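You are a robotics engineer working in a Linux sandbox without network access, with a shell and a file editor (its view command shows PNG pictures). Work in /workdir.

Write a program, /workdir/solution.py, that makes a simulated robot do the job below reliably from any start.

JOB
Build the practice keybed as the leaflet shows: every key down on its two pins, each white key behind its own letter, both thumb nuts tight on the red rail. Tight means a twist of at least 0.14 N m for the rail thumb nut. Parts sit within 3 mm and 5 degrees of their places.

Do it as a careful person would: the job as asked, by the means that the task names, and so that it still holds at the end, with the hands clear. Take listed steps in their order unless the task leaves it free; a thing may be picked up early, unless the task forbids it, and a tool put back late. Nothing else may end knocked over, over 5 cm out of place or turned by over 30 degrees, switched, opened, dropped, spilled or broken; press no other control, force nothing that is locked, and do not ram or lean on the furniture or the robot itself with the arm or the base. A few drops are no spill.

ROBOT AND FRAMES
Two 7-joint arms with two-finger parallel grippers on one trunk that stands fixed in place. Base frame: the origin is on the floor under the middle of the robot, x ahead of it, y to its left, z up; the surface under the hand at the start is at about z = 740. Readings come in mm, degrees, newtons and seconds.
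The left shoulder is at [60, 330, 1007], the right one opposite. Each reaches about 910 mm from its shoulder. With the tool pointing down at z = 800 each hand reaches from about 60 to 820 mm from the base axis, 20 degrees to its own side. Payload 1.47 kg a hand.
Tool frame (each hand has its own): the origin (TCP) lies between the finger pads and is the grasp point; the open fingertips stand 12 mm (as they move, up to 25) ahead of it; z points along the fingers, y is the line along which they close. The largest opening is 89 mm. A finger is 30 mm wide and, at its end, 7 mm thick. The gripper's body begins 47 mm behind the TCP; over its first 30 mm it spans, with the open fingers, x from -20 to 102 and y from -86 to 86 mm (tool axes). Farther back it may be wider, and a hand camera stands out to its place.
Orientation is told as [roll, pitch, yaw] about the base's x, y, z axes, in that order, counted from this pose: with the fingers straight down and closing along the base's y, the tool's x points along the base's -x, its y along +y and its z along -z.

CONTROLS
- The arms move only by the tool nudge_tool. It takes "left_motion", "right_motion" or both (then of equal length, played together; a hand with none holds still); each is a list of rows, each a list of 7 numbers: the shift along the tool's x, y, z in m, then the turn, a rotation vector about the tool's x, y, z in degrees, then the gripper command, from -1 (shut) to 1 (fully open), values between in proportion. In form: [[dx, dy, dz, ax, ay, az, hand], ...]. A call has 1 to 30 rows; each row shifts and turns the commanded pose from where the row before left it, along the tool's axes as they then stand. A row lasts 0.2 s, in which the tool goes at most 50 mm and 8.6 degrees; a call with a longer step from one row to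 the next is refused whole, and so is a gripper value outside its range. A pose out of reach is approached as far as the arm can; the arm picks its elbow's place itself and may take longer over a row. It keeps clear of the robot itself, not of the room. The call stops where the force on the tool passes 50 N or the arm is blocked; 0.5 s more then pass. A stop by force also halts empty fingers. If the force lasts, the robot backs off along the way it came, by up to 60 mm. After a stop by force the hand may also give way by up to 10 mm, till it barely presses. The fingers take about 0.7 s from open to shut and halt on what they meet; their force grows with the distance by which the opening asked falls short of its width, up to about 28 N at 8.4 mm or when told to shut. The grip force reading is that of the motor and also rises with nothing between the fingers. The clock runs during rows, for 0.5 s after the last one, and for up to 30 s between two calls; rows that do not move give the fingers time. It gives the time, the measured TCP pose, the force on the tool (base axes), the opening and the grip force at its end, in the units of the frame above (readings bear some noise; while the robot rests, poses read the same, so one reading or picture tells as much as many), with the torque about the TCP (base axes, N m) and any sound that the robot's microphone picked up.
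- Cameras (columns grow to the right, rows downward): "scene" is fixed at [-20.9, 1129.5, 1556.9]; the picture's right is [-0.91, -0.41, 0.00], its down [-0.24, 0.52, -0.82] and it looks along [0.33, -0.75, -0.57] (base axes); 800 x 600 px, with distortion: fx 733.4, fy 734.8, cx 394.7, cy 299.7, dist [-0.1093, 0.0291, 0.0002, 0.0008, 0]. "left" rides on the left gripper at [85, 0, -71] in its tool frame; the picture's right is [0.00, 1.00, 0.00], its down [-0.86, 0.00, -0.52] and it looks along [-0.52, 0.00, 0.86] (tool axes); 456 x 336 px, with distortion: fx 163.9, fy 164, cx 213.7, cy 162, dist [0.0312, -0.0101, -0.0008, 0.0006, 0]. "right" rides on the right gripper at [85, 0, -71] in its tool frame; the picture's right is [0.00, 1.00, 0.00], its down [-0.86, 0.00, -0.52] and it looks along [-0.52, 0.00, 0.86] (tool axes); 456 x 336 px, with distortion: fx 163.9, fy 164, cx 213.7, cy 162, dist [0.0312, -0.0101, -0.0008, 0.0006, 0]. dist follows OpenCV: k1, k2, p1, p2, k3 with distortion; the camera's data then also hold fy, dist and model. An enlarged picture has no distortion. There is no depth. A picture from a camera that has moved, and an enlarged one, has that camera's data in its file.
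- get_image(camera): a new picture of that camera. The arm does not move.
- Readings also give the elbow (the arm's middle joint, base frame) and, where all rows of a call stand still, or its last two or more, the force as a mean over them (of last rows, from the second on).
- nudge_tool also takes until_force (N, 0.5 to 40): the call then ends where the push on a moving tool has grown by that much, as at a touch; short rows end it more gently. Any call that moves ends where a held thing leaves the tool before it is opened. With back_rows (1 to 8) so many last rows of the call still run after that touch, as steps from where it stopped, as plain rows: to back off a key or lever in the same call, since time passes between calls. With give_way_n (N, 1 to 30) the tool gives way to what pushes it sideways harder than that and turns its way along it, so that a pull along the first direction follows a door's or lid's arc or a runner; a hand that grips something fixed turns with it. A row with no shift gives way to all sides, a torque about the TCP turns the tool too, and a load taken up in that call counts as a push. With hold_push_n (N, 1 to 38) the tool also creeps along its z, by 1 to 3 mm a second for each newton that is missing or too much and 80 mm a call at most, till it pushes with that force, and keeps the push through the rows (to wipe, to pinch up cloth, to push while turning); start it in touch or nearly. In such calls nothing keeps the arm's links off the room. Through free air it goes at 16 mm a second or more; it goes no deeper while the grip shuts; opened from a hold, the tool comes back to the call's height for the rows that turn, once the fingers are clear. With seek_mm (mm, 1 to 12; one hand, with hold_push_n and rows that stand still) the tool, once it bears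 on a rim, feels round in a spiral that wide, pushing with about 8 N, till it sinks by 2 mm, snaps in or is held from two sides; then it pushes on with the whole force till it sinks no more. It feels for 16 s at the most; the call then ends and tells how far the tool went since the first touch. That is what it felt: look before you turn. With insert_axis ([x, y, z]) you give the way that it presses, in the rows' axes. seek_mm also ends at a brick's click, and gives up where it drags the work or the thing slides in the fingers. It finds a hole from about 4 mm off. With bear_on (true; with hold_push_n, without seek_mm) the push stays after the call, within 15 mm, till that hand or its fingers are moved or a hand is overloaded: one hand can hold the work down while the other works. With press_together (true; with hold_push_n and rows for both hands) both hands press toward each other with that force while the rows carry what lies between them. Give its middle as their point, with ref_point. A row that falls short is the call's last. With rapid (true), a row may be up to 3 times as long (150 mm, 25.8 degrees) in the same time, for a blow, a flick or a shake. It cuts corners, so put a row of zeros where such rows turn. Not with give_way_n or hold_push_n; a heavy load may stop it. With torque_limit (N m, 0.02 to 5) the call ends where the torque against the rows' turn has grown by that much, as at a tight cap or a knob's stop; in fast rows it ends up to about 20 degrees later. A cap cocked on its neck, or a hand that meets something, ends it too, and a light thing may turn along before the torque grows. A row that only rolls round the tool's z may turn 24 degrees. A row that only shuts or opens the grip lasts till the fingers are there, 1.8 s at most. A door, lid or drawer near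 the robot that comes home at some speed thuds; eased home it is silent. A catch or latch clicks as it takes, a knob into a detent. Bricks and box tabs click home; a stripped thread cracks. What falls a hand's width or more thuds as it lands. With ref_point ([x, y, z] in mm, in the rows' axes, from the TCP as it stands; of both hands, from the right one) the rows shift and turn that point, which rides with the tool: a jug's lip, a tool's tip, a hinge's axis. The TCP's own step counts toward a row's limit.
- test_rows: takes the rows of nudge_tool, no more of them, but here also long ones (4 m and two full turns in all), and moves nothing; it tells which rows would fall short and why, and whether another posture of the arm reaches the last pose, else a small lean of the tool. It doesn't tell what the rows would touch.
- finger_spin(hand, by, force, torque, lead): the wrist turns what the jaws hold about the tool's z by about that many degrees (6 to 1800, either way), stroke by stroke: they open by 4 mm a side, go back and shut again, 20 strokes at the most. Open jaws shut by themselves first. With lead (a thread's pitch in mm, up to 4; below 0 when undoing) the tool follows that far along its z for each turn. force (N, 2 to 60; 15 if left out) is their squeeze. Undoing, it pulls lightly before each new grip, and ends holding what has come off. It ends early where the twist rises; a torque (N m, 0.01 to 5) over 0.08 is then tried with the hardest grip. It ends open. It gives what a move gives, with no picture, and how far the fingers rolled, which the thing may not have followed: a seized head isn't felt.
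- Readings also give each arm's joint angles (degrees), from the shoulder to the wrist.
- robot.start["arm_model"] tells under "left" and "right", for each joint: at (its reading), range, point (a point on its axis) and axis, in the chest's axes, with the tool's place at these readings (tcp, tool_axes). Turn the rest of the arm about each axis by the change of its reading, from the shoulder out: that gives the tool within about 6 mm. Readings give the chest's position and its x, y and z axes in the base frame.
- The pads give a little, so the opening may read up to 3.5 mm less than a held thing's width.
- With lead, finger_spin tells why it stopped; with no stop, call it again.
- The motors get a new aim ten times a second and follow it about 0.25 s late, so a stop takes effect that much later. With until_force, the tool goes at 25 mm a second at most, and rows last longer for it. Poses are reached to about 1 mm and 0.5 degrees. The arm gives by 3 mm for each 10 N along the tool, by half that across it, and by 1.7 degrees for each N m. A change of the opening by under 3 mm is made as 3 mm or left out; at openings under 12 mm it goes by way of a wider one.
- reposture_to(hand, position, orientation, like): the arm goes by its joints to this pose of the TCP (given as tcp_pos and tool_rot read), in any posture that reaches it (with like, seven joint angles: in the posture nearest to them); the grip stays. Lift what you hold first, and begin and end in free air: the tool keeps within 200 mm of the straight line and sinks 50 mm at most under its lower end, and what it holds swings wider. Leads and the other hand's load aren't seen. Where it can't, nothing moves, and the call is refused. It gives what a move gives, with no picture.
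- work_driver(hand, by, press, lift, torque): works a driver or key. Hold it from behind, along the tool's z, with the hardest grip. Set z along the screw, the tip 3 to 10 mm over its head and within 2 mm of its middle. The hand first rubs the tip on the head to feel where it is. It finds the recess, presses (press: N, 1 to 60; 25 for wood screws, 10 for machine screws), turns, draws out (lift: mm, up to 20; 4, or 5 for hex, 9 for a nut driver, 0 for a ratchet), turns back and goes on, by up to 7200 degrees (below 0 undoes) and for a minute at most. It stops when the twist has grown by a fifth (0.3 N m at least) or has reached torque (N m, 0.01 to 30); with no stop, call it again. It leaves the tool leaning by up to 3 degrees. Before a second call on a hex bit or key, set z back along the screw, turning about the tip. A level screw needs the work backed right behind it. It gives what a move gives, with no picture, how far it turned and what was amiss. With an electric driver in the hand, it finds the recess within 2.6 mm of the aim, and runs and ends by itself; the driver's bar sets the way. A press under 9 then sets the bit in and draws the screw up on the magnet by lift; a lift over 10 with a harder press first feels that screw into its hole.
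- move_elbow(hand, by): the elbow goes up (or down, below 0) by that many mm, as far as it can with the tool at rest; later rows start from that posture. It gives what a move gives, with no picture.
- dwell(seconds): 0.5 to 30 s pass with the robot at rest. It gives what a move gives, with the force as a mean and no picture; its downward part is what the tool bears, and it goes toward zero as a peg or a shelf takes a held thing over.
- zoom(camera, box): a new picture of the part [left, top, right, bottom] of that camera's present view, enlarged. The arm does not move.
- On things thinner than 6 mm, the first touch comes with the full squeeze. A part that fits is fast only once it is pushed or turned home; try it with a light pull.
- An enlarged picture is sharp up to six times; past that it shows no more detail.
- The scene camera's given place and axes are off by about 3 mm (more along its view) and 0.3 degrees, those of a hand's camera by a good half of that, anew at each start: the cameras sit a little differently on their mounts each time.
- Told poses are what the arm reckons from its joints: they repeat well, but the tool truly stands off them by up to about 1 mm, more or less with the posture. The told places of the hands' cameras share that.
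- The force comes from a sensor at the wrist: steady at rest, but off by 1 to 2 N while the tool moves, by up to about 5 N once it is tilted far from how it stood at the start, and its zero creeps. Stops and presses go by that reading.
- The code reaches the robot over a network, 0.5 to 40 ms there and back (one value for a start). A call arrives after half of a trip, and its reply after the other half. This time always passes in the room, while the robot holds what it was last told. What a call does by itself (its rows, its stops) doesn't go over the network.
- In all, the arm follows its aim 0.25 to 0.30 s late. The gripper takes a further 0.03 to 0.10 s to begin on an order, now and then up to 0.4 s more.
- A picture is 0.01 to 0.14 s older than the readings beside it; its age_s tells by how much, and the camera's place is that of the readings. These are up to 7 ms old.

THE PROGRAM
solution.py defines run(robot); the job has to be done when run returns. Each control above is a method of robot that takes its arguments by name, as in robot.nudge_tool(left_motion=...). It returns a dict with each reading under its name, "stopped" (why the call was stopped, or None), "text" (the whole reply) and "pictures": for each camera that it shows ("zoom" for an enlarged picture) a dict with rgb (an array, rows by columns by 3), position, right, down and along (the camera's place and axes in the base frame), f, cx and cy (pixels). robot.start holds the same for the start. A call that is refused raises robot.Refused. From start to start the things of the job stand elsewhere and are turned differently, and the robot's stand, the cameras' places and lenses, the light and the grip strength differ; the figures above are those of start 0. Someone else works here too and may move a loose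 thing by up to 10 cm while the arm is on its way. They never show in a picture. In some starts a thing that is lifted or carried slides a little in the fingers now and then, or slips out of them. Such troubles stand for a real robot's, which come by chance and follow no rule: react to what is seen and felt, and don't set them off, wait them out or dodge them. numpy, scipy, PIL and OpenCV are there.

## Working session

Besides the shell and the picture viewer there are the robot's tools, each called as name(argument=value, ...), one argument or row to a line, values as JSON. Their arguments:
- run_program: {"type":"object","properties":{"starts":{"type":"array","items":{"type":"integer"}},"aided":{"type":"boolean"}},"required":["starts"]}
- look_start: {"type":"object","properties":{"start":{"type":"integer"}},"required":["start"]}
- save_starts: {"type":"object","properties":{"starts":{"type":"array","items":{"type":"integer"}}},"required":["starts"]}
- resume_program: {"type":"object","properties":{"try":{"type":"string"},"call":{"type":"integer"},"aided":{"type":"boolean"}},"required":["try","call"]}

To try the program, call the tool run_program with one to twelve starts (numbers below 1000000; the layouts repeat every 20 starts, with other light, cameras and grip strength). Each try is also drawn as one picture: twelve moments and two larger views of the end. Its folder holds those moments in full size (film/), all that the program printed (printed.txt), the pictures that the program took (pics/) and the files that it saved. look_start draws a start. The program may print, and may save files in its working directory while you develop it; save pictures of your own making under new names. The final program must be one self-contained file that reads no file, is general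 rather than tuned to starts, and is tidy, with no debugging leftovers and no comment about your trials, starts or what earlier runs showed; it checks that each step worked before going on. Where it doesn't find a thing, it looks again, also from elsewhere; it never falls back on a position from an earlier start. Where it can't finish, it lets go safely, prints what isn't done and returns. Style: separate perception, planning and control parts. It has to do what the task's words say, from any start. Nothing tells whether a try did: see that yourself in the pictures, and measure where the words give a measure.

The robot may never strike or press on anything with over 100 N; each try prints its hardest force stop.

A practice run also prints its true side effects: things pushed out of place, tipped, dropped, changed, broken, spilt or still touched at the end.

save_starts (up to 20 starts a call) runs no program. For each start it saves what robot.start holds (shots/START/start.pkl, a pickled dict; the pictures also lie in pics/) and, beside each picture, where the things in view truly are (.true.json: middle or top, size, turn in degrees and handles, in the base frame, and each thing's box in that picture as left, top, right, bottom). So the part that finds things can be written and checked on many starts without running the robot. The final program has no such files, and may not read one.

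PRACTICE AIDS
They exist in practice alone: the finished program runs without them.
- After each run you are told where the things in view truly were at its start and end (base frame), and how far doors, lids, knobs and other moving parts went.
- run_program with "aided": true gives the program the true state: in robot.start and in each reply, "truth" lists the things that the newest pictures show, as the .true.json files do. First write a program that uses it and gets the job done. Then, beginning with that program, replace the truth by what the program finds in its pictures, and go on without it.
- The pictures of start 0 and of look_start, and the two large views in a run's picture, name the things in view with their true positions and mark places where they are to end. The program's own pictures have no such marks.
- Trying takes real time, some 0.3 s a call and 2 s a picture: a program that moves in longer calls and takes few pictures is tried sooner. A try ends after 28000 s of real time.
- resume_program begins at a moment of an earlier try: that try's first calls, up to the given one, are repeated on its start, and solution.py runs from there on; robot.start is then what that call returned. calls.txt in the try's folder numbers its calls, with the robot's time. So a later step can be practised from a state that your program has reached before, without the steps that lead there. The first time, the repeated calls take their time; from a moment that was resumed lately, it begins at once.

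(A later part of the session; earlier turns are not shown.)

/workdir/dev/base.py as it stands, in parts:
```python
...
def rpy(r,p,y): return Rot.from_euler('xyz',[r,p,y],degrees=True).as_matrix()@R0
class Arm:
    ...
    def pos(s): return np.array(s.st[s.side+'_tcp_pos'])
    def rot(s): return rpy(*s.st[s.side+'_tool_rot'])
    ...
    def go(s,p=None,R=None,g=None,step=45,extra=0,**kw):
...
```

View /tmp/a.png

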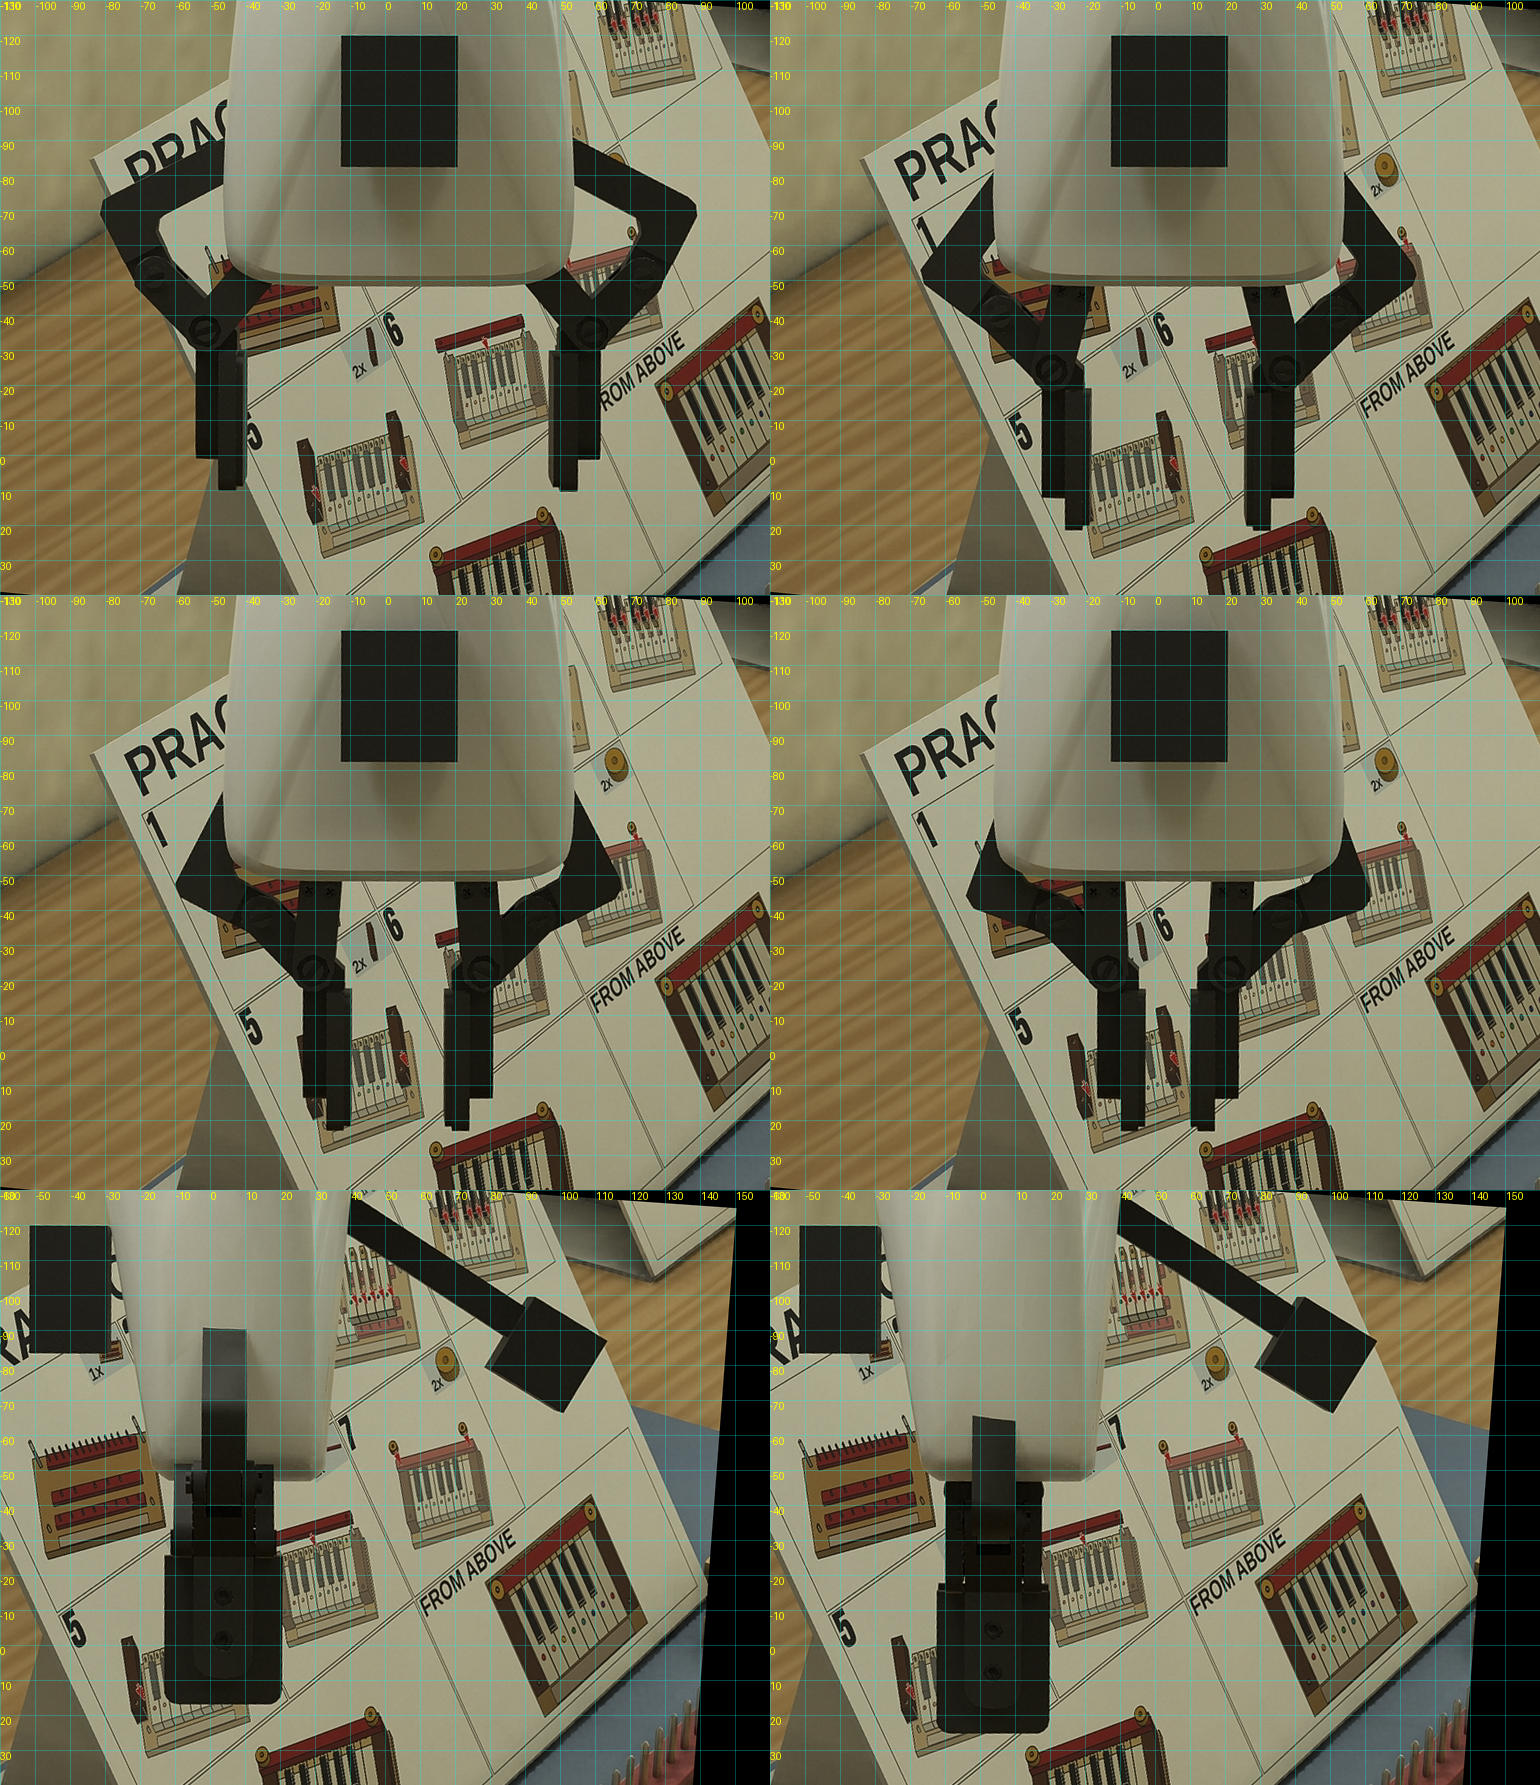

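View /tmp/b.png

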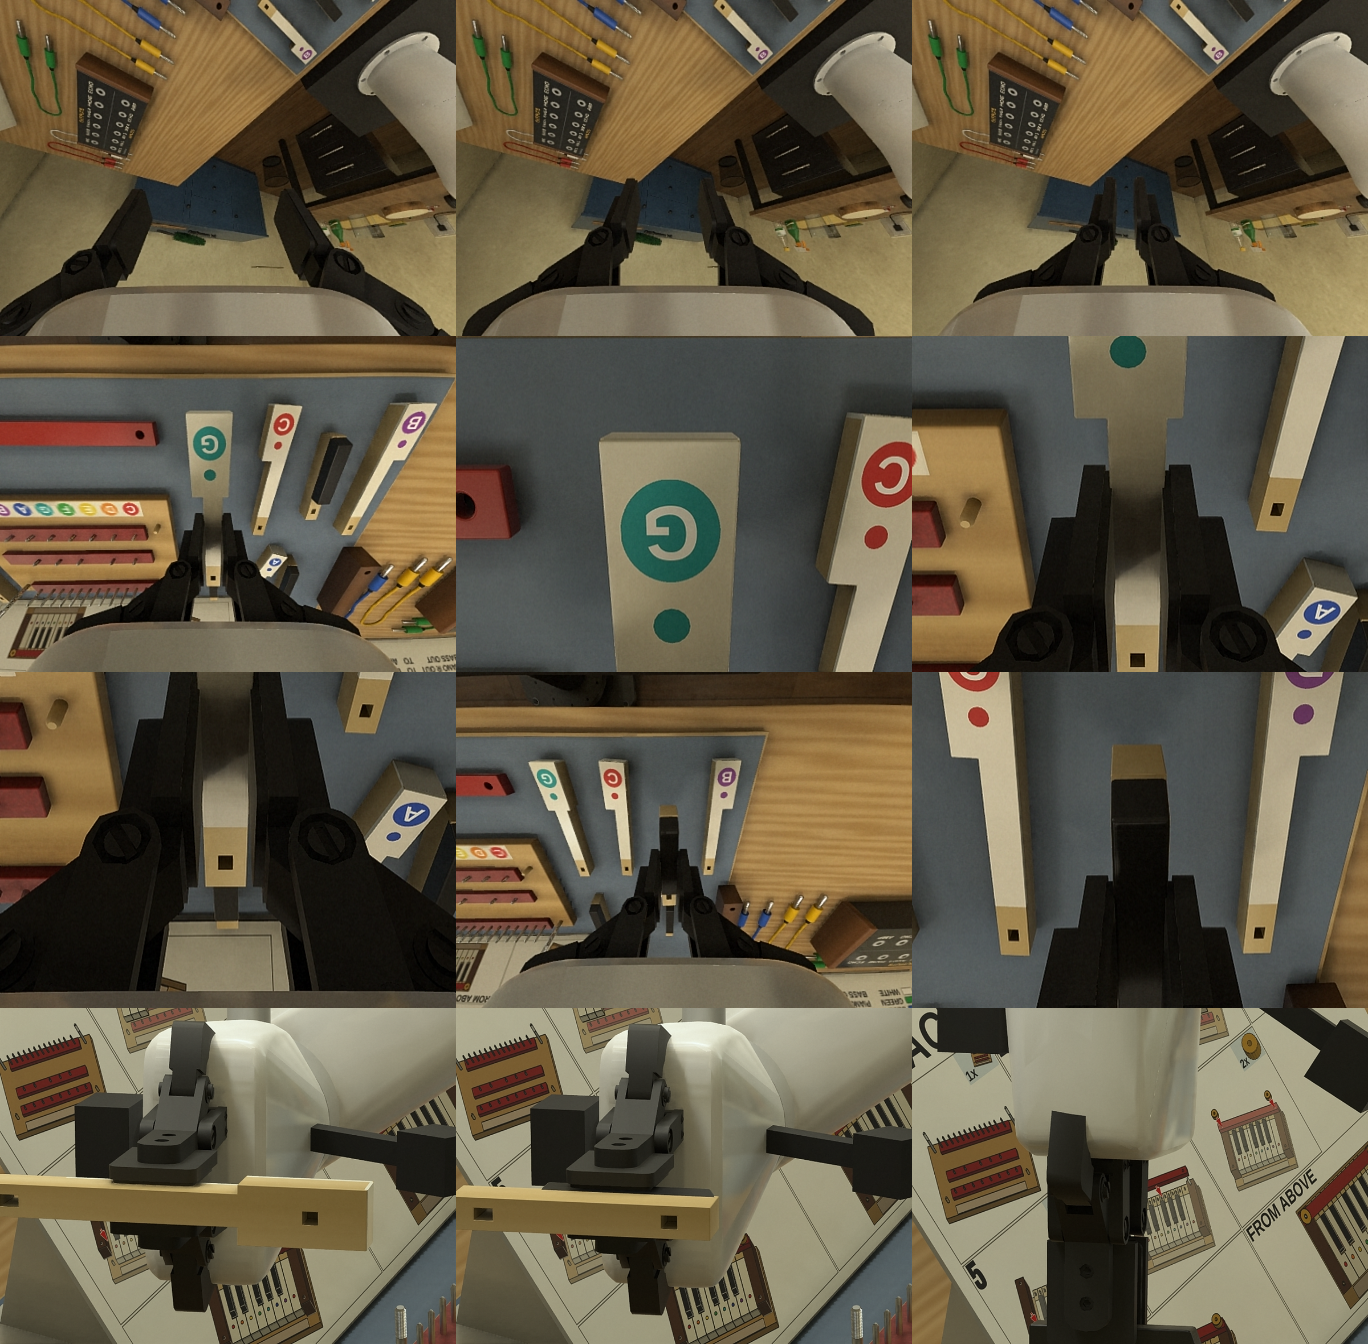

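```bash
cd /workdir; cat > dev/gather.py <<'EOF'
import cv2
def mosaic(robot,cam,lens,rect,k):
    H,W=lens['rgb'].shape[:2]; f=lens['f']*k
    x0,y0,x1,y1=rect
    x0=max(x0,-lens['cx']/lens['f']); x1=min(x1,(W-lens['cx'])/lens['f']); y0=max(y0,-lens['cy']/lens['f']); y1=min(y1,(H-lens['cy'])/lens['f'])
    w,h=W/f,H/f
    def centres(a,b,s):
        n=max(1,int(np.ceil((b-a-0.06*s)/(0.92*s))))
        return [(a+b)/2] if n==1 else np.linspace(a+.48*s,b-.48*s,n)
    size=(int((x1-x0)*f),int((y1-y0)*f)); tot=np.zeros(size[::-1]+(3,),np.float32); wt=np.zeros(size[::-1],np.float32); ps=[]
    for y in centres(y0,y1,h):
        for x in centres(x0,x1,w):
            r2=x*x+y*y; s=1+lens['dist'][0]*r2+lens['dist'][1]*r2*r2
            u=np.clip(lens['cx']+lens['f']*x*s,W/k/2,W-W/k/2); v=np.clip(lens['cy']+lens['f']*y*s,H/k/2,H-H/k/2)
            p=robot.zoom(camera=cam,box=[round(u-W/k/2),round(v-H/k/2),round(u+W/k/2),round(v+H/k/2)])['pictures']['zoom']; ps.append(p)
            a=f/p['f']; M=np.array([[a,0,-x0*f-a*p['cx']],[0,a,-y0*f-a*p['cy']]])
            hh,ww=p['rgb'].shape[:2]
            fe=np.outer(np.minimum(np.minimum(np.arange(hh),np.arange(hh)[::-1]),12),np.minimum(np.minimum(np.arange(ww),np.arange(ww)[::-1]),12)).astype(np.float32)
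            fw=cv2.warpAffine(fe,M,size); tot+=cv2.warpAffine(p['rgb'].astype(np.float32),M,size,flags=cv2.INTER_CUBIC,borderMode=cv2.BORDER_REPLICATE)*fw[...,None]; wt+=fw
    out={k:np.mean([p[k] for p in ps],0) for k in('position','right','down','along')}
    out.update(rgb=np.clip(tot/np.maximum(wt,1e-6)[...,None]+.5,0,255).astype(np.uint8),f=f,cx=-x0*f,cy=-y0*f,valid=wt>0,n=len(ps),jit=np.ptp([p['position'] for p in ps],axis=0))
    return out
def run(robot):
    L=Arm(robot,'left',robot.start); R=Arm(robot,'right',robot.start); P=robot.start['pictures']
    T=robot.start['truth']; fx,fy,_=T[0]['centre']; out={'truth':T,'start':P}
    def look(A,tag,rect,k):
        out[tag]=m=mosaic(robot,A.side,P[A.side],rect,k); m['tool']=(A.pos(),A.rot(),A.st[A.side+'_gripper_width']); m['side']=A.side; print(tag,m['n'],m['jit'])
    R.go([fx-10,fy-280,1080],rpy(0,0,0),extra=2); look(R,'survey_r',(-.8,-1,.8,.3),1.8)
    L.go([fx-10,fy+280,1080],rpy(0,0,0),extra=2); look(L,'survey_l',(-.8,-1,.8,.3),1.8)
    cb=[t['centre'] for t in T if t['name']=='cheek block']; cb.sort(key=lambda c:c[1])
    L.go([cb[-1][0]+20,cb[-1][1],900],extra=2); look(L,'block_l',(-.6,-1,.6,.3),2.2)
    L.go([fx-90,fy+290,880],extra=2); look(L,'keys_l',(-.6,-1,.6,.3),2.2)
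    L.go([fx-10,fy+20,950],extra=2); look(L,'frame_l',(-.6,-1,.6,.3),2.2)
    R.go([fx+90,fy-280,900],extra=2); look(R,'nuts_r',(-.6,-1,.6,.3),2.2)
    R.go([fx-90,fy-250,880],extra=2); look(R,'keys_r',(-.6,-1,.6,.3),2.2)
    pickle.dump(out,open('data.pkl','wb'))
EOF
cat dev/base.py dev/gather.py > solution.py
```

```text
(no output)
```

run_program(
  starts=[0,21,42,63,84,105,126,147,168,189,210,231],
  aided=true,
)

```text
start 0: the program ran to its end; ended at 16 s after 25 calls; force stops 0; side effects: none; picture: runs/006_start0/film.png
truly, at the start (base frame, mm): key frame middle [413.0, 75.0, 788.0], turned -90.0 degrees; low c piano key middle [310.0, 305.0, 761.0], turned -94.0 degrees; d piano key middle [310.0, -267.0, 761.0], turned -89.0 degrees; e piano key middle [310.0, -99.0, 761.0], turned -93.0 degrees; f piano key middle [483.0, -155.0, 761.0], turned -86.0 degrees; g piano key middle [310.0, 249.0, 761.0], turned -90.0 degrees; a piano key middle [483.0, 305.0, 761.0], turned -94.0 degrees; b piano key middle [310.0, 417.0, 761.0], turned -89.0 degrees; high c piano key middle [310.0, -211.0, 761.0], turned -91.0 degrees; sharp piano key middle [483.0, 249.0, 766.0], turned -89.0 degrees; sharp piano key middle [310.0, 361.0, 766.0], turned -88.0 degrees; sharp piano key middle [483.0, 361.0, 766.0], turned -91.0 degrees; sharp piano key middle [310.0, -155.0, 766.0], turned -90.0 degrees; sharp piano key middle [483.0, -99.0, 766.0], turned -89.0 degrees; cheek block middle [489.0, 452.0, 769.0], turned 92.0 degrees; cheek block middle [450.0, -309.0, 769.0], turned -3.0 degrees
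truly, at the end (base frame, mm): key frame middle [413.0, 75.0, 788.0], turned -90.0 degrees; low c piano key middle [310.0, 305.0, 761.0], turned -94.0 degrees; d piano key middle [310.0, -267.0, 761.0], turned -89.0 degrees; e piano key middle [310.0, -99.0, 761.0], turned -93.0 degrees; f piano key middle [483.0, -155.0, 761.0], turned -86.0 degrees; g piano key middle [310.0, 249.0, 761.0], turned -90.0 degrees; a piano key middle [483.0, 305.0, 761.0], turned -94.0 degrees; b piano key middle [310.0, 417.0, 761.0], turned -89.0 degrees; high c piano key middle [310.0, -211.0, 761.0], turned -91.0 degrees; sharp piano key middle [483.0, 249.0, 766.0], turned -89.0 degrees; sharp piano key middle [310.0, 361.0, 766.0], turned -88.0 degrees; sharp piano key middle [483.0, 361.0, 766.0], turned -91.0 degrees; sharp piano key middle [310.0, -155.0, 766.0], turned -90.0 degrees; sharp piano key middle [483.0, -99.0, 766.0], turned -89.0 degrees; cheek block middle [489.0, 452.0, 769.0], turned 92.0 degrees; cheek block middle [450.0, -309.0, 769.0], turned -3.0 degrees
right go [ 403. -205. 1080.] -> [ 402.9 -204.4 1080.1] [0.0, 0.0, 0.0] None F [-0.1, -0.3, -0.1] T [0.04, -0.02, -0.01] w 88.8 0.0 t 1.6
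survey_r 4 [0.1 0.1 0. ]
left go [ 403.  355. 1080.] -> [ 403.3  355.1 1080.3] [-0.2, -0.1, 0.1] None F [0.3, 0.1, -0.2] T [-0.02, 0.05, 0.0] w 88.8 0.1 t 4.2
survey_l 4 [0.  0.1 0. ]
left go [509. 452. 900.] -> [509.  451.9 899.9] [-0.1, 0.0, 0.1] None F [0.2, -0.1, -0.4] T [0.01, 0.03, 0.0] w 88.8 0.1 t 6.6
block_l 2 [0. 0. 0.]
left go [323. 365. 880.] -> [323.6 365.4 880.4] [-0.1, -0.1, 0.1] None F [0.1, 0.1, 0.0] T [-0.02, 0.0, 0.0] w 88.8 0.0 t 8.8
keys_l 2 [0.1 0.  0. ]
left go [403.  95. 950.] -> [402.8  94.7 950.5] [-0.1, 0.0, 0.1] None F [-0.1, 0.0, 0.1] T [0.0, -0.01, 0.0] w 88.8 0.0 t 11.3
frame_l 2 [0. 0. 0.]
right go [ 503. -205.  900.] -> [ 502.5 -204.7  900. ] [0.0, 0.0, 0.0] None F [0.1, 0.0, 0.2] T [-0.02, 0.02, 0.01] w 88.8 0.0 t 13.5
nuts_r 2 [0. 0. 0.]
right go [ 323. -175.  880.] -> [ 322.8 -175.2  879.6] [0.0, 0.0, 0.0] None F [0.0, -0.2, 0.1] T [0.02, -0.01, 0.02] w 88.8 0.0 t 15.6
keys_r 2 [0. 0. 0.]

start 21: the program ran to its end; ended at 15 s after 25 calls; force stops 0; side effects: none; picture: runs/006_start21/film.png
truly, at the start (base frame, mm): key frame middle [515.0, 78.0, 788.0], turned -90.0 degrees; low c piano key middle [410.0, 307.0, 761.0], turned -94.0 degrees; d piano key middle [415.0, -265.0, 761.0], turned -89.0 degrees; e piano key middle [413.0, -97.0, 761.0], turned -93.0 degrees; f piano key middle [587.0, -151.0, 761.0], turned -86.0 degrees; g piano key middle [410.0, 251.0, 761.0], turned -90.0 degrees; a piano key middle [583.0, 309.0, 761.0], turned -94.0 degrees; b piano key middle [409.0, 419.0, 761.0], turned -89.0 degrees; high c piano key middle [414.0, -209.0, 761.0], turned -91.0 degrees; sharp piano key middle [583.0, 253.0, 766.0], turned -89.0 degrees; sharp piano key middle [409.0, 363.0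, 766.0], turned -88.0 degrees; sharp piano key middle [582.0, 365.0, 766.0], turned -91.0 degrees; sharp piano key middle [414.0, -153.0, 766.0], turned -90.0 degrees; sharp piano key middle [586.0, -95.0, 766.0], turned -89.0 degrees; cheek block middle [582.0, 421.0, 769.0], turned -90.0 degrees; cheek block middle [671.0, -263.0, 769.0], turned 107.0 degrees
truly, at the end (base frame, mm): key frame middle [515.0, 78.0, 788.0], turned -90.0 degrees; low c piano key middle [410.0, 307.0, 761.0], turned -94.0 degrees; d piano key middle [415.0, -265.0, 761.0], turned -89.0 degrees; e piano key middle [413.0, -97.0, 761.0], turned -93.0 degrees; f piano key middle [587.0, -151.0, 761.0], turned -86.0 degrees; g piano key middle [410.0, 251.0, 761.0], turned -90.0 degrees; a piano key middle [583.0, 309.0, 761.0], turned -94.0 degrees; b piano key middle [409.0, 419.0, 761.0], turned -89.0 degrees; high c piano key middle [414.0, -209.0, 761.0], turned -91.0 degrees; sharp piano key middle [583.0, 253.0, 766.0], turned -89.0 degrees; sharp piano key middle [409.0, 363.0, 766.0], turned -88.0 degrees; sharp piano key middle [582.0, 365.0, 766.0], turned -91.0 degrees; sharp piano key middle [414.0, -153.0, 766.0], turned -90.0 degrees; sharp piano key middle [586.0, -95.0, 766.0], turned -89.0 degrees; cheek block middle [582.0, 421.0, 769.0], turned -90.0 degrees; cheek block middle [671.0, -263.0, 769.0], turned 107.0 degrees
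right go [ 505. -202. 1080.] -> [ 504.9 -202.7 1079.6] [0.0, 0.0, 0.0] None F [0.3, -0.1, -0.6] T [0.01, 0.04, 0.0] w 88.8 0.0 t 1.6
survey_r 4 [0.1 0.2 0.1]
left go [ 505.  358. 1080.] -> [ 505.3  357.7 1080. ] [0.0, 0.0, 0.0] None F [0.1, 0.1, -0.2] T [-0.02, 0.01, 0.0] w 88.8 0.1 t 4.1
survey_l 4 [0.  0.1 0. ]
left go [602. 421. 900.] -> [602.5 420.8 900.3] [0.0, 0.0, 0.0] None F [0.0, 0.2, -0.1] T [-0.03, -0.01, -0.01] w 88.8 0.0 t 6.2
block_l 2 [0. 0. 0.]
left go [425. 368. 880.] -> [425.  368.4 880. ] [0.0, 0.0, 0.0] None F [0.0, 0.3, -0.3] T [-0.04, 0.0, 0.0] w 88.8 0.1 t 8.3
keys_l 2 [0. 0. 0.]
left go [505.  98. 950.] -> [505.2  97.3 949.8] [0.0, 0.0, 0.0] None F [0.0, 0.1, 0.1] T [-0.01, -0.01, 0.0] w 88.8 0.1 t 10.7
frame_l 2 [0.1 0.1 0. ]
right go [ 605. -202.  900.] -> [ 604.9 -202.3  900. ] [0.0, 0.0, 0.1] None F [-0.2, 0.0, -0.6] T [0.0, -0.02, -0.01] w 88.8 0.1 t 12.7
nuts_r 2 [0.  0.  0.1]
right go [ 425. -172.  880.] -> [ 425.  -172.4  879.6] [0.0, 0.0, 0.1] None F [0.4, -0.3, -0.7] T [0.05, 0.06, 0.0] w 88.8 0.0 t 14.8
keys_r 2 [0. 0. 0.]

start 42: the program ran to its end; ended at 16 s after 25 calls; force stops 0; side effects: none; picture: runs/006_start42/film.png
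truly, at the start (base frame, mm): key frame middle [422.0, 75.0, 788.0], turned -92.0 degrees; low c piano key middle [327.0, 309.0, 761.0], turned -96.0 degrees; d piano key middle [307.0, -263.0, 761.0], turned -91.0 degrees; e piano key middle [313.0, -95.0, 761.0], turned -95.0 degrees; f piano key middle [484.0, -157.0, 761.0], turned -88.0 degrees; g piano key middle [326.0, 253.0, 761.0], turned -92.0 degrees; a piano key middle [500.0, 303.0, 761.0], turned -96.0 degrees; b piano key middle [331.0, 421.0, 761.0], turned -91.0 degrees; high c piano key middle [309.0, -207.0, 761.0], turned -93.0 degrees; sharp piano key middle [498.0, 247.0, 766.0], turned -91.0 degrees; sharp piano key middle [329.0, 365.0, 766.0], turned -90.0 degrees; sharp piano key middle [502.0, 359.0, 766.0], turned -93.0 degrees; sharp piano key middle [311.0, -151.0, 766.0], turned -92.0 degrees; sharp piano key middle [486.0, -101.0, 766.0], turned -91.0 degrees; cheek block middle [517.0, 438.0, 769.0], turned 97.0 degrees; cheek block middle [574.0, -300.0, 769.0], turned -71.0 degrees
truly, at the end (base frame, mm): key frame middle [422.0, 75.0, 788.0], turned -92.0 degrees; low c piano key middle [327.0, 309.0, 761.0], turned -96.0 degrees; d piano key middle [307.0, -263.0, 761.0], turned -91.0 degrees; e piano key middle [313.0, -95.0, 761.0], turned -95.0 degrees; f piano key middle [484.0, -157.0, 761.0], turned -88.0 degrees; g piano key middle [326.0, 253.0, 761.0], turned -92.0 degrees; a piano key middle [500.0, 303.0, 761.0], turned -96.0 degrees; b piano key middle [331.0, 421.0, 761.0], turned -91.0 degrees; high c piano key middle [309.0, -207.0, 761.0], turned -93.0 degrees; sharp piano key middle [498.0, 247.0, 766.0], turned -91.0 degrees; sharp piano key middle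 [329.0, 365.0, 766.0], turned -90.0 degrees; sharp piano key middle [502.0, 359.0, 766.0], turned -93.0 degrees; sharp piano key middle [311.0, -151.0, 766.0], turned -92.0 degrees; sharp piano key middle [486.0, -101.0, 766.0], turned -91.0 degrees; cheek block middle [517.0, 438.0, 769.0], turned 97.0 degrees; cheek block middle [574.0, -300.0, 769.0], turned -71.0 degrees
right go [ 412. -205. 1080.] -> [ 411.8 -204.9 1080.1] [0.0, -0.1, -0.1] None F [0.1, -0.6, -0.4] T [0.1, 0.02, -0.01] w 88.8 0.0 t 2.1
survey_r 4 [0.1 0.  0.1]
left go [ 412.  355. 1080.] -> [ 411.6  354.4 1079.9] [0.0, -0.1, 0.0] None F [0.0, 0.0, -0.1] T [-0.01, 0.0, 0.0] w 88.8 0.0 t 4.5
survey_l 4 [0.1 0.1 0. ]
left go [537. 438. 900.] -> [536.8 437.3 900.2] [0.0, -0.1, 0.0] None F [0.1, 0.0, -0.1] T [0.0, 0.01, 0.0] w 88.8 0.0 t 7.0
block_l 2 [0. 0. 0.]
left go [332. 365. 880.] -> [332.2 365.  880.7] [0.1, -0.1, 0.0] None F [0.1, 0.4, -0.1] T [-0.05, 0.0, 0.0] w 88.8 0.0 t 9.1
keys_l 2 [0.1 0.  0. ]
left go [412.  95. 950.] -> [411.4  93.9 950.4] [0.0, -0.1, 0.0] None F [-0.1, -0.1, 0.5] T [0.01, -0.01, 0.0] w 88.8 0.0 t 11.7
frame_l 2 [0. 0. 0.]
right go [ 512. -205.  900.] -> [ 512.2 -204.8  899.7] [0.0, 0.0, 0.0] None F [-0.4, -0.2, -0.3] T [0.04, -0.06, 0.01] w 88.8 0.1 t 13.8
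nuts_r 2 [0.  0.1 0. ]
right go [ 332. -175.  880.] -> [ 332.1 -175.4  879.8] [0.0, -0.1, -0.1] None F [-0.2, -0.4, -0.2] T [0.05, -0.02, 0.0] w 88.8 0.1 t 15.9
keys_r 2 [0. 0. 0.]

start 63: the program ran to its end; ended at 16 s after 25 calls; force stops 0; side effects: none; picture: runs/006_start63/film.png
truly, at the start (base frame, mm): key frame middle [537.0, 166.0, 788.0], turned -89.0 degrees; low c piano key middle [431.0, 395.0, 761.0], turned -93.0 degrees; d piano key middle [438.0, -177.0, 761.0], turned -88.0 degrees; e piano key middle [436.0, -9.0, 761.0], turned -92.0 degrees; f piano key middle [609.0, -63.0, 761.0], turned -85.0 degrees; g piano key middle [432.0, 339.0, 761.0], turned -89.0 degrees; a piano key middle [604.0, 397.0, 761.0], turned -93.0 degrees; b piano key middle [430.0, 507.0, 761.0], turned -88.0 degrees; high c piano key middle [437.0, -121.0, 761.0], turned -90.0 degrees; sharp piano key middle [605.0, 341.0, 766.0], turned -88.0 degrees; sharp piano key middle [431.0, 451.0, 766.0], turned -87.0 degrees; sharp piano key middle [603.0, 453.0, 766.0], turned -90.0 degrees; sharp piano key middle [436.0, -65.0, 766.0], turned -89.0 degrees; sharp piano key middle [609.0, -7.0, 766.0], turned -88.0 degrees; cheek block middle [661.0, 536.0, 769.0], turned 132.0 degrees; cheek block middle [653.0, -213.0, 771.0], turned 137.0 degrees
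truly, at the end (base frame, mm): key frame middle [537.0, 166.0, 788.0], turned -89.0 degrees; low c piano key middle [431.0, 395.0, 761.0], turned -93.0 degrees; d piano key middle [438.0, -177.0, 761.0], turned -88.0 degrees; e piano key middle [436.0, -9.0, 761.0], turned -92.0 degrees; f piano key middle [609.0, -63.0, 761.0], turned -85.0 degrees; g piano key middle [432.0, 339.0, 761.0], turned -89.0 degrees; a piano key middle [604.0, 397.0, 761.0], turned -93.0 degrees; b piano key middle [430.0, 507.0, 761.0], turned -88.0 degrees; high c piano key middle [437.0, -121.0, 761.0], turned -90.0 degrees; sharp piano key middle [605.0, 341.0, 766.0], turned -88.0 degrees; sharp piano key middle [431.0, 451.0, 766.0], turned -87.0 degrees; sharp piano key middle [603.0, 453.0, 766.0], turned -90.0 degrees; sharp piano key middle [436.0, -65.0, 766.0], turned -89.0 degrees; sharp piano key middle [609.0, -7.0, 766.0], turned -88.0 degrees; cheek block middle [661.0, 536.0, 769.0], turned 132.0 degrees; cheek block middle [653.0, -213.0, 771.0], turned 137.0 degrees
right go [ 527. -114. 1080.] -> [ 527.4 -113.6 1079.5] [0.0, 0.0, 0.0] None F [0.0, 0.1, -0.2] T [-0.01, 0.01, 0.0] w 88.8 0.0 t 1.6
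survey_r 4 [0.1 0.1 0. ]
left go [ 527.  446. 1080.] -> [ 526.9  446.2 1080.1] [-0.1, 0.0, 0.1] None F [0.2, -0.3, -0.2] T [0.04, 0.03, 0.0] w 88.8 0.2 t 4.3
survey_l 4 [0.1 0.2 0. ]
left go [681. 536. 900.] -> [681.1 535.8 900.1] [0.0, 0.0, 0.1] None F [0.0, -0.3, 0.2] T [0.04, 0.01, 0.0] w 88.8 0.1 t 6.7
block_l 2 [0.  0.1 0.1]
left go [447. 456. 880.] -> [447.  455.4 880.5] [0.0, 0.0, 0.1] None F [-0.8, 0.0, 0.3] T [0.0, -0.12, 0.01] w 88.8 0.0 t 9.1
keys_l 2 [0.1 0.1 0. ]
left go [527. 186. 950.] -> [526.6 185.3 950.7] [0.0, 0.0, 0.1] None F [0.1, -0.7, -0.1] T [0.1, 0.02, 0.0] w 88.8 0.0 t 11.6
frame_l 2 [0.  0.2 0. ]
right go [ 627. -114.  900.] -> [ 627.6 -114.3  899.6] [0.0, 0.0, 0.0] None F [0.0, -0.2, -0.1] T [0.02, 0.0, 0.0] w 88.8 0.2 t 13.7
nuts_r 2 [0.  0.  0.1]
right go [447. -84. 880.] -> [446.7 -83.7 879.7] [0.0, 0.0, 0.0] None F [0.1, -0.2, 0.4] T [0.02, 0.01, 0.0] w 88.8 0.2 t 15.8
keys_r 2 [0.1 0.  0.1]

start 84: the program ran to its end; ended at 15 s after 25 calls; force stops 0; side effects: none; picture: runs/006_start84/film.png
truly, at the start (base frame, mm): key frame middle [420.0, 173.0, 788.0], turned -91.0 degrees; low c piano key middle [319.0, 404.0, 761.0], turned -95.0 degrees; d piano key middle [313.0, -168.0, 761.0], turned -90.0 degrees; e piano key middle [315.0, 0.0, 761.0], turned -94.0 degrees; f piano key middle [487.0, -58.0, 761.0], turned -87.0 degrees; g piano key middle [319.0, 348.0, 761.0], turned -91.0 degrees; a piano key middle [492.0, 402.0, 761.0], turned -95.0 degrees; b piano key middle [296.0, 519.0, 761.0], turned 92.0 degrees; high c piano key middle [313.0, -112.0, 761.0], turned -92.0 degrees; sharp piano key middle [492.0, 346.0, 766.0], turned -90.0 degrees; sharp piano key middle [320.0, 460.0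, 766.0], turned -89.0 degrees; sharp piano key middle [493.0, 458.0, 766.0], turned -92.0 degrees; sharp piano key middle [314.0, -56.0, 766.0], turned -91.0 degrees; sharp piano key middle [488.0, -2.0, 766.0], turned -90.0 degrees; cheek block middle [578.0, 555.0, 769.0], turned 122.0 degrees; cheek block middle [513.0, -179.0, 769.0], turned -98.0 degrees
truly, at the end (base frame, mm): key frame middle [420.0, 173.0, 788.0], turned -91.0 degrees; low c piano key middle [319.0, 404.0, 761.0], turned -95.0 degrees; d piano key middle [313.0, -168.0, 761.0], turned -90.0 degrees; e piano key middle [315.0, 0.0, 761.0], turned -94.0 degrees; f piano key middle [487.0, -58.0, 761.0], turned -87.0 degrees; g piano key middle [319.0, 348.0, 761.0], turned -91.0 degrees; a piano key middle [492.0, 402.0, 761.0], turned -95.0 degrees; b piano key middle [296.0, 519.0, 761.0], turned 92.0 degrees; high c piano key middle [313.0, -112.0, 761.0], turned -92.0 degrees; sharp piano key middle [492.0, 346.0, 766.0], turned -90.0 degrees; sharp piano key middle [320.0, 460.0, 766.0], turned -89.0 degrees; sharp piano key middle [493.0, 458.0, 766.0], turned -92.0 degrees; sharp piano key middle [314.0, -56.0, 766.0], turned -91.0 degrees; sharp piano key middle [488.0, -2.0, 766.0], turned -90.0 degrees; cheek block middle [578.0, 555.0, 769.0], turned 122.0 degrees; cheek block middle [513.0, -179.0, 769.0], turned -98.0 degrees
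right go [ 410. -107. 1080.] -> [ 410.3 -107.1 1079.5] [0.0, -0.1, -0.1] None F [-0.1, 0.0, -0.1] T [0.0, -0.02, 0.01] w 88.9 0.1 t 1.2
survey_r 4 [0.1 0.  0. ]
left go [ 410.  453. 1080.] -> [ 409.6  453.3 1079.6] [0.1, -0.1, -0.1] None F [-0.1, 0.2, -0.1] T [-0.03, -0.02, -0.01] w 88.9 0.0 t 3.3
survey_l 4 [0.1 0.2 0.1]
left go [598. 555. 900.] -> [598.2 554.8 899.8] [0.0, -0.1, -0.2] None F [0.0, -0.2, 0.2] T [0.03, 0.0, 0.0] w 88.9 0.1 t 5.9
block_l 2 [0.1 0.  0.1]
left go [330. 463. 880.] -> [329.8 463.3 879.4] [0.0, 0.0, -0.1] None F [0.0, 0.3, 0.2] T [-0.04, -0.01, 0.0] w 88.9 0.0 t 8.4
keys_l 2 [0. 0. 0.]
left go [410. 193. 950.] -> [410.1 193.1 949.9] [-0.2, 0.0, -0.2] None F [-0.2, -0.1, 0.1] T [0.01, -0.02, 0.0] w 88.9 0.1 t 10.9
frame_l 2 [0.  0.1 0.1]
right go [ 510. -107.  900.] -> [ 509.7 -107.4  900.1] [0.1, -0.1, -0.1] None F [-0.4, 0.5, -0.1] T [-0.07, -0.06, 0.0] w 88.9 0.1 t 13.0
nuts_r 2 [0.  0.1 0.1]
right go [330. -77. 880.] -> [329.9 -77.1 879.7] [0.0, -0.1, -0.1] None F [0.1, 0.5, 0.2] T [-0.08, 0.01, 0.0] w 88.9 0.1 t 15.1
keys_r 2 [0. 0. 0.]

start 105: the program ran to its end; ended at 15 s after 25 calls; force stops 0; side effects: none; picture: runs/006_start105/film.png
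truly, at the start (base frame, mm): key frame middle [485.0, 124.0, 788.0], turned -92.0 degrees; low c piano key middle [390.0, 358.0, 761.0], turned -96.0 degrees; d piano key middle [370.0, -214.0, 761.0], turned -91.0 degrees; e piano key middle [376.0, -46.0, 761.0], turned -95.0 degrees; f piano key middle [547.0, -108.0, 761.0], turned -88.0 degrees; g piano key middle [388.0, 302.0, 761.0], turned -92.0 degrees; a piano key middle [563.0, 352.0, 761.0], turned -96.0 degrees; b piano key middle [394.0, 470.0, 761.0], turned -91.0 degrees; high c piano key middle [372.0, -158.0, 761.0], turned -93.0 degrees; sharp piano key middle [561.0, 296.0, 766.0], turned -91.0 degrees; sharp piano key middle [392.0, 414.0, 766.0], turned -90.0 degrees; sharp piano key middle [565.0, 408.0, 766.0], turned -93.0 degrees; sharp piano key middle [374.0, -102.0, 766.0], turned -92.0 degrees; sharp piano key middle [521.0, -37.0, 766.0], turned 100.0 degrees; cheek block middle [653.0, 535.0, 759.0], turned 106.0 degrees; cheek block middle [543.0, -220.0, 769.0], turned -92.0 degrees
truly, at the end (base frame, mm): key frame middle [485.0, 124.0, 788.0], turned -92.0 degrees; low c piano key middle [390.0, 358.0, 761.0], turned -96.0 degrees; d piano key middle [370.0, -214.0, 761.0], turned -91.0 degrees; e piano key middle [376.0, -46.0, 761.0], turned -95.0 degrees; f piano key middle [547.0, -108.0, 761.0], turned -88.0 degrees; g piano key middle [388.0, 302.0, 761.0], turned -92.0 degrees; a piano key middle [563.0, 352.0, 761.0], turned -96.0 degrees; b piano key middle [394.0, 470.0, 761.0], turned -91.0 degrees; high c piano key middle [372.0, -158.0, 761.0], turned -93.0 degrees; sharp piano key middle [561.0, 296.0, 766.0], turned -91.0 degrees; sharp piano key middle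 [392.0, 414.0, 766.0], turned -90.0 degrees; sharp piano key middle [565.0, 408.0, 766.0], turned -93.0 degrees; sharp piano key middle [374.0, -102.0, 766.0], turned -92.0 degrees; sharp piano key middle [521.0, -37.0, 766.0], turned 100.0 degrees; cheek block middle [653.0, 535.0, 759.0], turned 106.0 degrees; cheek block middle [543.0, -220.0, 769.0], turned -92.0 degrees
right go [ 475. -156. 1080.] -> [ 474.2 -156.2 1080.2] [0.0, 0.0, 0.0] None F [-0.1, 0.3, 0.0] T [-0.04, -0.02, 0.0] w 88.9 0.1 t 1.4
survey_r 4 [0. 0. 0.]
left go [ 475.  404. 1080.] -> [ 475.3  404.1 1080.4] [0.0, 0.0, 0.0] None F [0.0, 0.0, -0.1] T [0.0, -0.01, 0.01] w 88.9 0.0 t 3.6
survey_l 4 [0.  0.1 0. ]
left go [673. 535. 900.] -> [673.3 534.4 899.8] [0.0, 0.0, 0.0] None F [-0.1, 0.1, 0.0] T [0.0, -0.03, 0.01] w 88.9 0.0 t 6.2
block_l 2 [0. 0. 0.]
left go [395. 414. 880.] -> [395.3 413.6 879.5] [0.0, 0.0, 0.0] None F [0.1, -0.1, 0.3] T [0.03, 0.03, 0.0] w 88.9 0.0 t 8.7
keys_l 2 [0. 0. 0.]
left go [475. 144. 950.] -> [475.  143.  949.9] [0.0, 0.0, 0.0] None F [-0.2, 0.0, -0.2] T [0.0, -0.01, 0.0] w 88.9 0.1 t 11.2
frame_l 2 [0.  0.  0.1]
right go [ 575. -156.  900.] -> [ 575.  -156.2  899.5] [0.0, 0.0, 0.0] None F [0.3, -0.2, -0.2] T [0.03, 0.04, 0.01] w 88.9 0.0 t 13.2
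nuts_r 2 [0. 0. 0.]
right go [ 395. -126.  880.] -> [ 395.1 -126.4  879.9] [0.0, 0.0, 0.0] None F [0.1, 0.2, -0.1] T [-0.02, 0.02, 0.0] w 88.9 0.1 t 15.3
keys_r 2 [0. 0. 0.]

start 126: the program ran to its end; ended at 16 s after 25 calls; force stops 0; side effects: none; picture: runs/006_start126/film.png
truly, at the start (base frame, mm): key frame middle [480.0, 128.0, 788.0], turned -92.0 degrees; low c piano key middle [384.0, 361.0, 761.0], turned -96.0 degrees; d piano key middle [368.0, -211.0, 761.0], turned -91.0 degrees; e piano key middle [372.0, -43.0, 761.0], turned -95.0 degrees; f piano key middle [544.0, -104.0, 761.0], turned -88.0 degrees; g piano key middle [382.0, 305.0, 761.0], turned -92.0 degrees; a piano key middle [557.0, 356.0, 761.0], turned -96.0 degrees; b piano key middle [387.0, 473.0, 761.0], turned -91.0 degrees; high c piano key middle [369.0, -155.0, 761.0], turned -93.0 degrees; sharp piano key middle [555.0, 300.0, 766.0], turned -91.0 degrees; sharp piano key middle [371.0, 421.0, 766.0], turned -98.0 degrees; sharp piano key middle [558.0, 412.0, 766.0], turned -93.0 degrees; sharp piano key middle [371.0, -99.0, 766.0], turned -92.0 degrees; sharp piano key middle [545.0, -48.0, 766.0], turned -91.0 degrees; cheek block middle [633.0, 514.0, 768.0], turned 9.0 degrees; cheek block middle [592.0, -252.0, 769.0], turned 117.0 degrees
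truly, at the end (base frame, mm): key frame middle [480.0, 128.0, 788.0], turned -92.0 degrees; low c piano key middle [384.0, 361.0, 761.0], turned -96.0 degrees; d piano key middle [368.0, -211.0, 761.0], turned -91.0 degrees; e piano key middle [372.0, -43.0, 761.0], turned -95.0 degrees; f piano key middle [544.0, -104.0, 761.0], turned -88.0 degrees; g piano key middle [382.0, 305.0, 761.0], turned -92.0 degrees; a piano key middle [557.0, 356.0, 761.0], turned -96.0 degrees; b piano key middle [387.0, 473.0, 761.0], turned -91.0 degrees; high c piano key middle [369.0, -155.0, 761.0], turned -93.0 degrees; sharp piano key middle [555.0, 300.0, 766.0], turned -91.0 degrees; sharp piano key middle [371.0, 421.0, 766.0], turned -98.0 degrees; sharp piano key middle [558.0, 412.0, 766.0], turned -93.0 degrees; sharp piano key middle [371.0, -99.0, 766.0], turned -92.0 degrees; sharp piano key middle [545.0, -48.0, 766.0], turned -91.0 degrees; cheek block middle [633.0, 514.0, 768.0], turned 9.0 degrees; cheek block middle [592.0, -252.0, 769.0], turned 117.0 degrees
right go [ 470. -152. 1080.] -> [ 470.5 -152.5 1079.9] [0.2, 0.0, -0.3] None F [0.1, 0.0, -0.1] T [0.01, 0.02, 0.0] w 88.8 0.1 t 1.6
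survey_r 4 [0.  0.1 0.1]
left go [ 470.  408. 1080.] -> [ 469.6  407.6 1080.4] [0.0, 0.0, 0.0] None F [0.1, -0.1, 0.3] T [0.01, 0.01, 0.0] w 88.8 0.1 t 4.0
survey_l 4 [0.1 0.1 0. ]
left go [653. 514. 900.] -> [652.5 513.1 899.8] [0.0, 0.0, 0.0] None F [-0.2, 0.1, -0.3] T [-0.02, -0.03, 0.0] w 88.8 0.1 t 6.6
block_l 2 [0. 0. 0.]
left go [390. 418. 880.] -> [389.3 417.6 879. ] [0.0, 0.0, 0.0] None F [-0.2, 0.3, -0.3] T [-0.03, -0.03, 0.0] w 88.8 0.1 t 9.1
keys_l 2 [0.1 0.  0.1]
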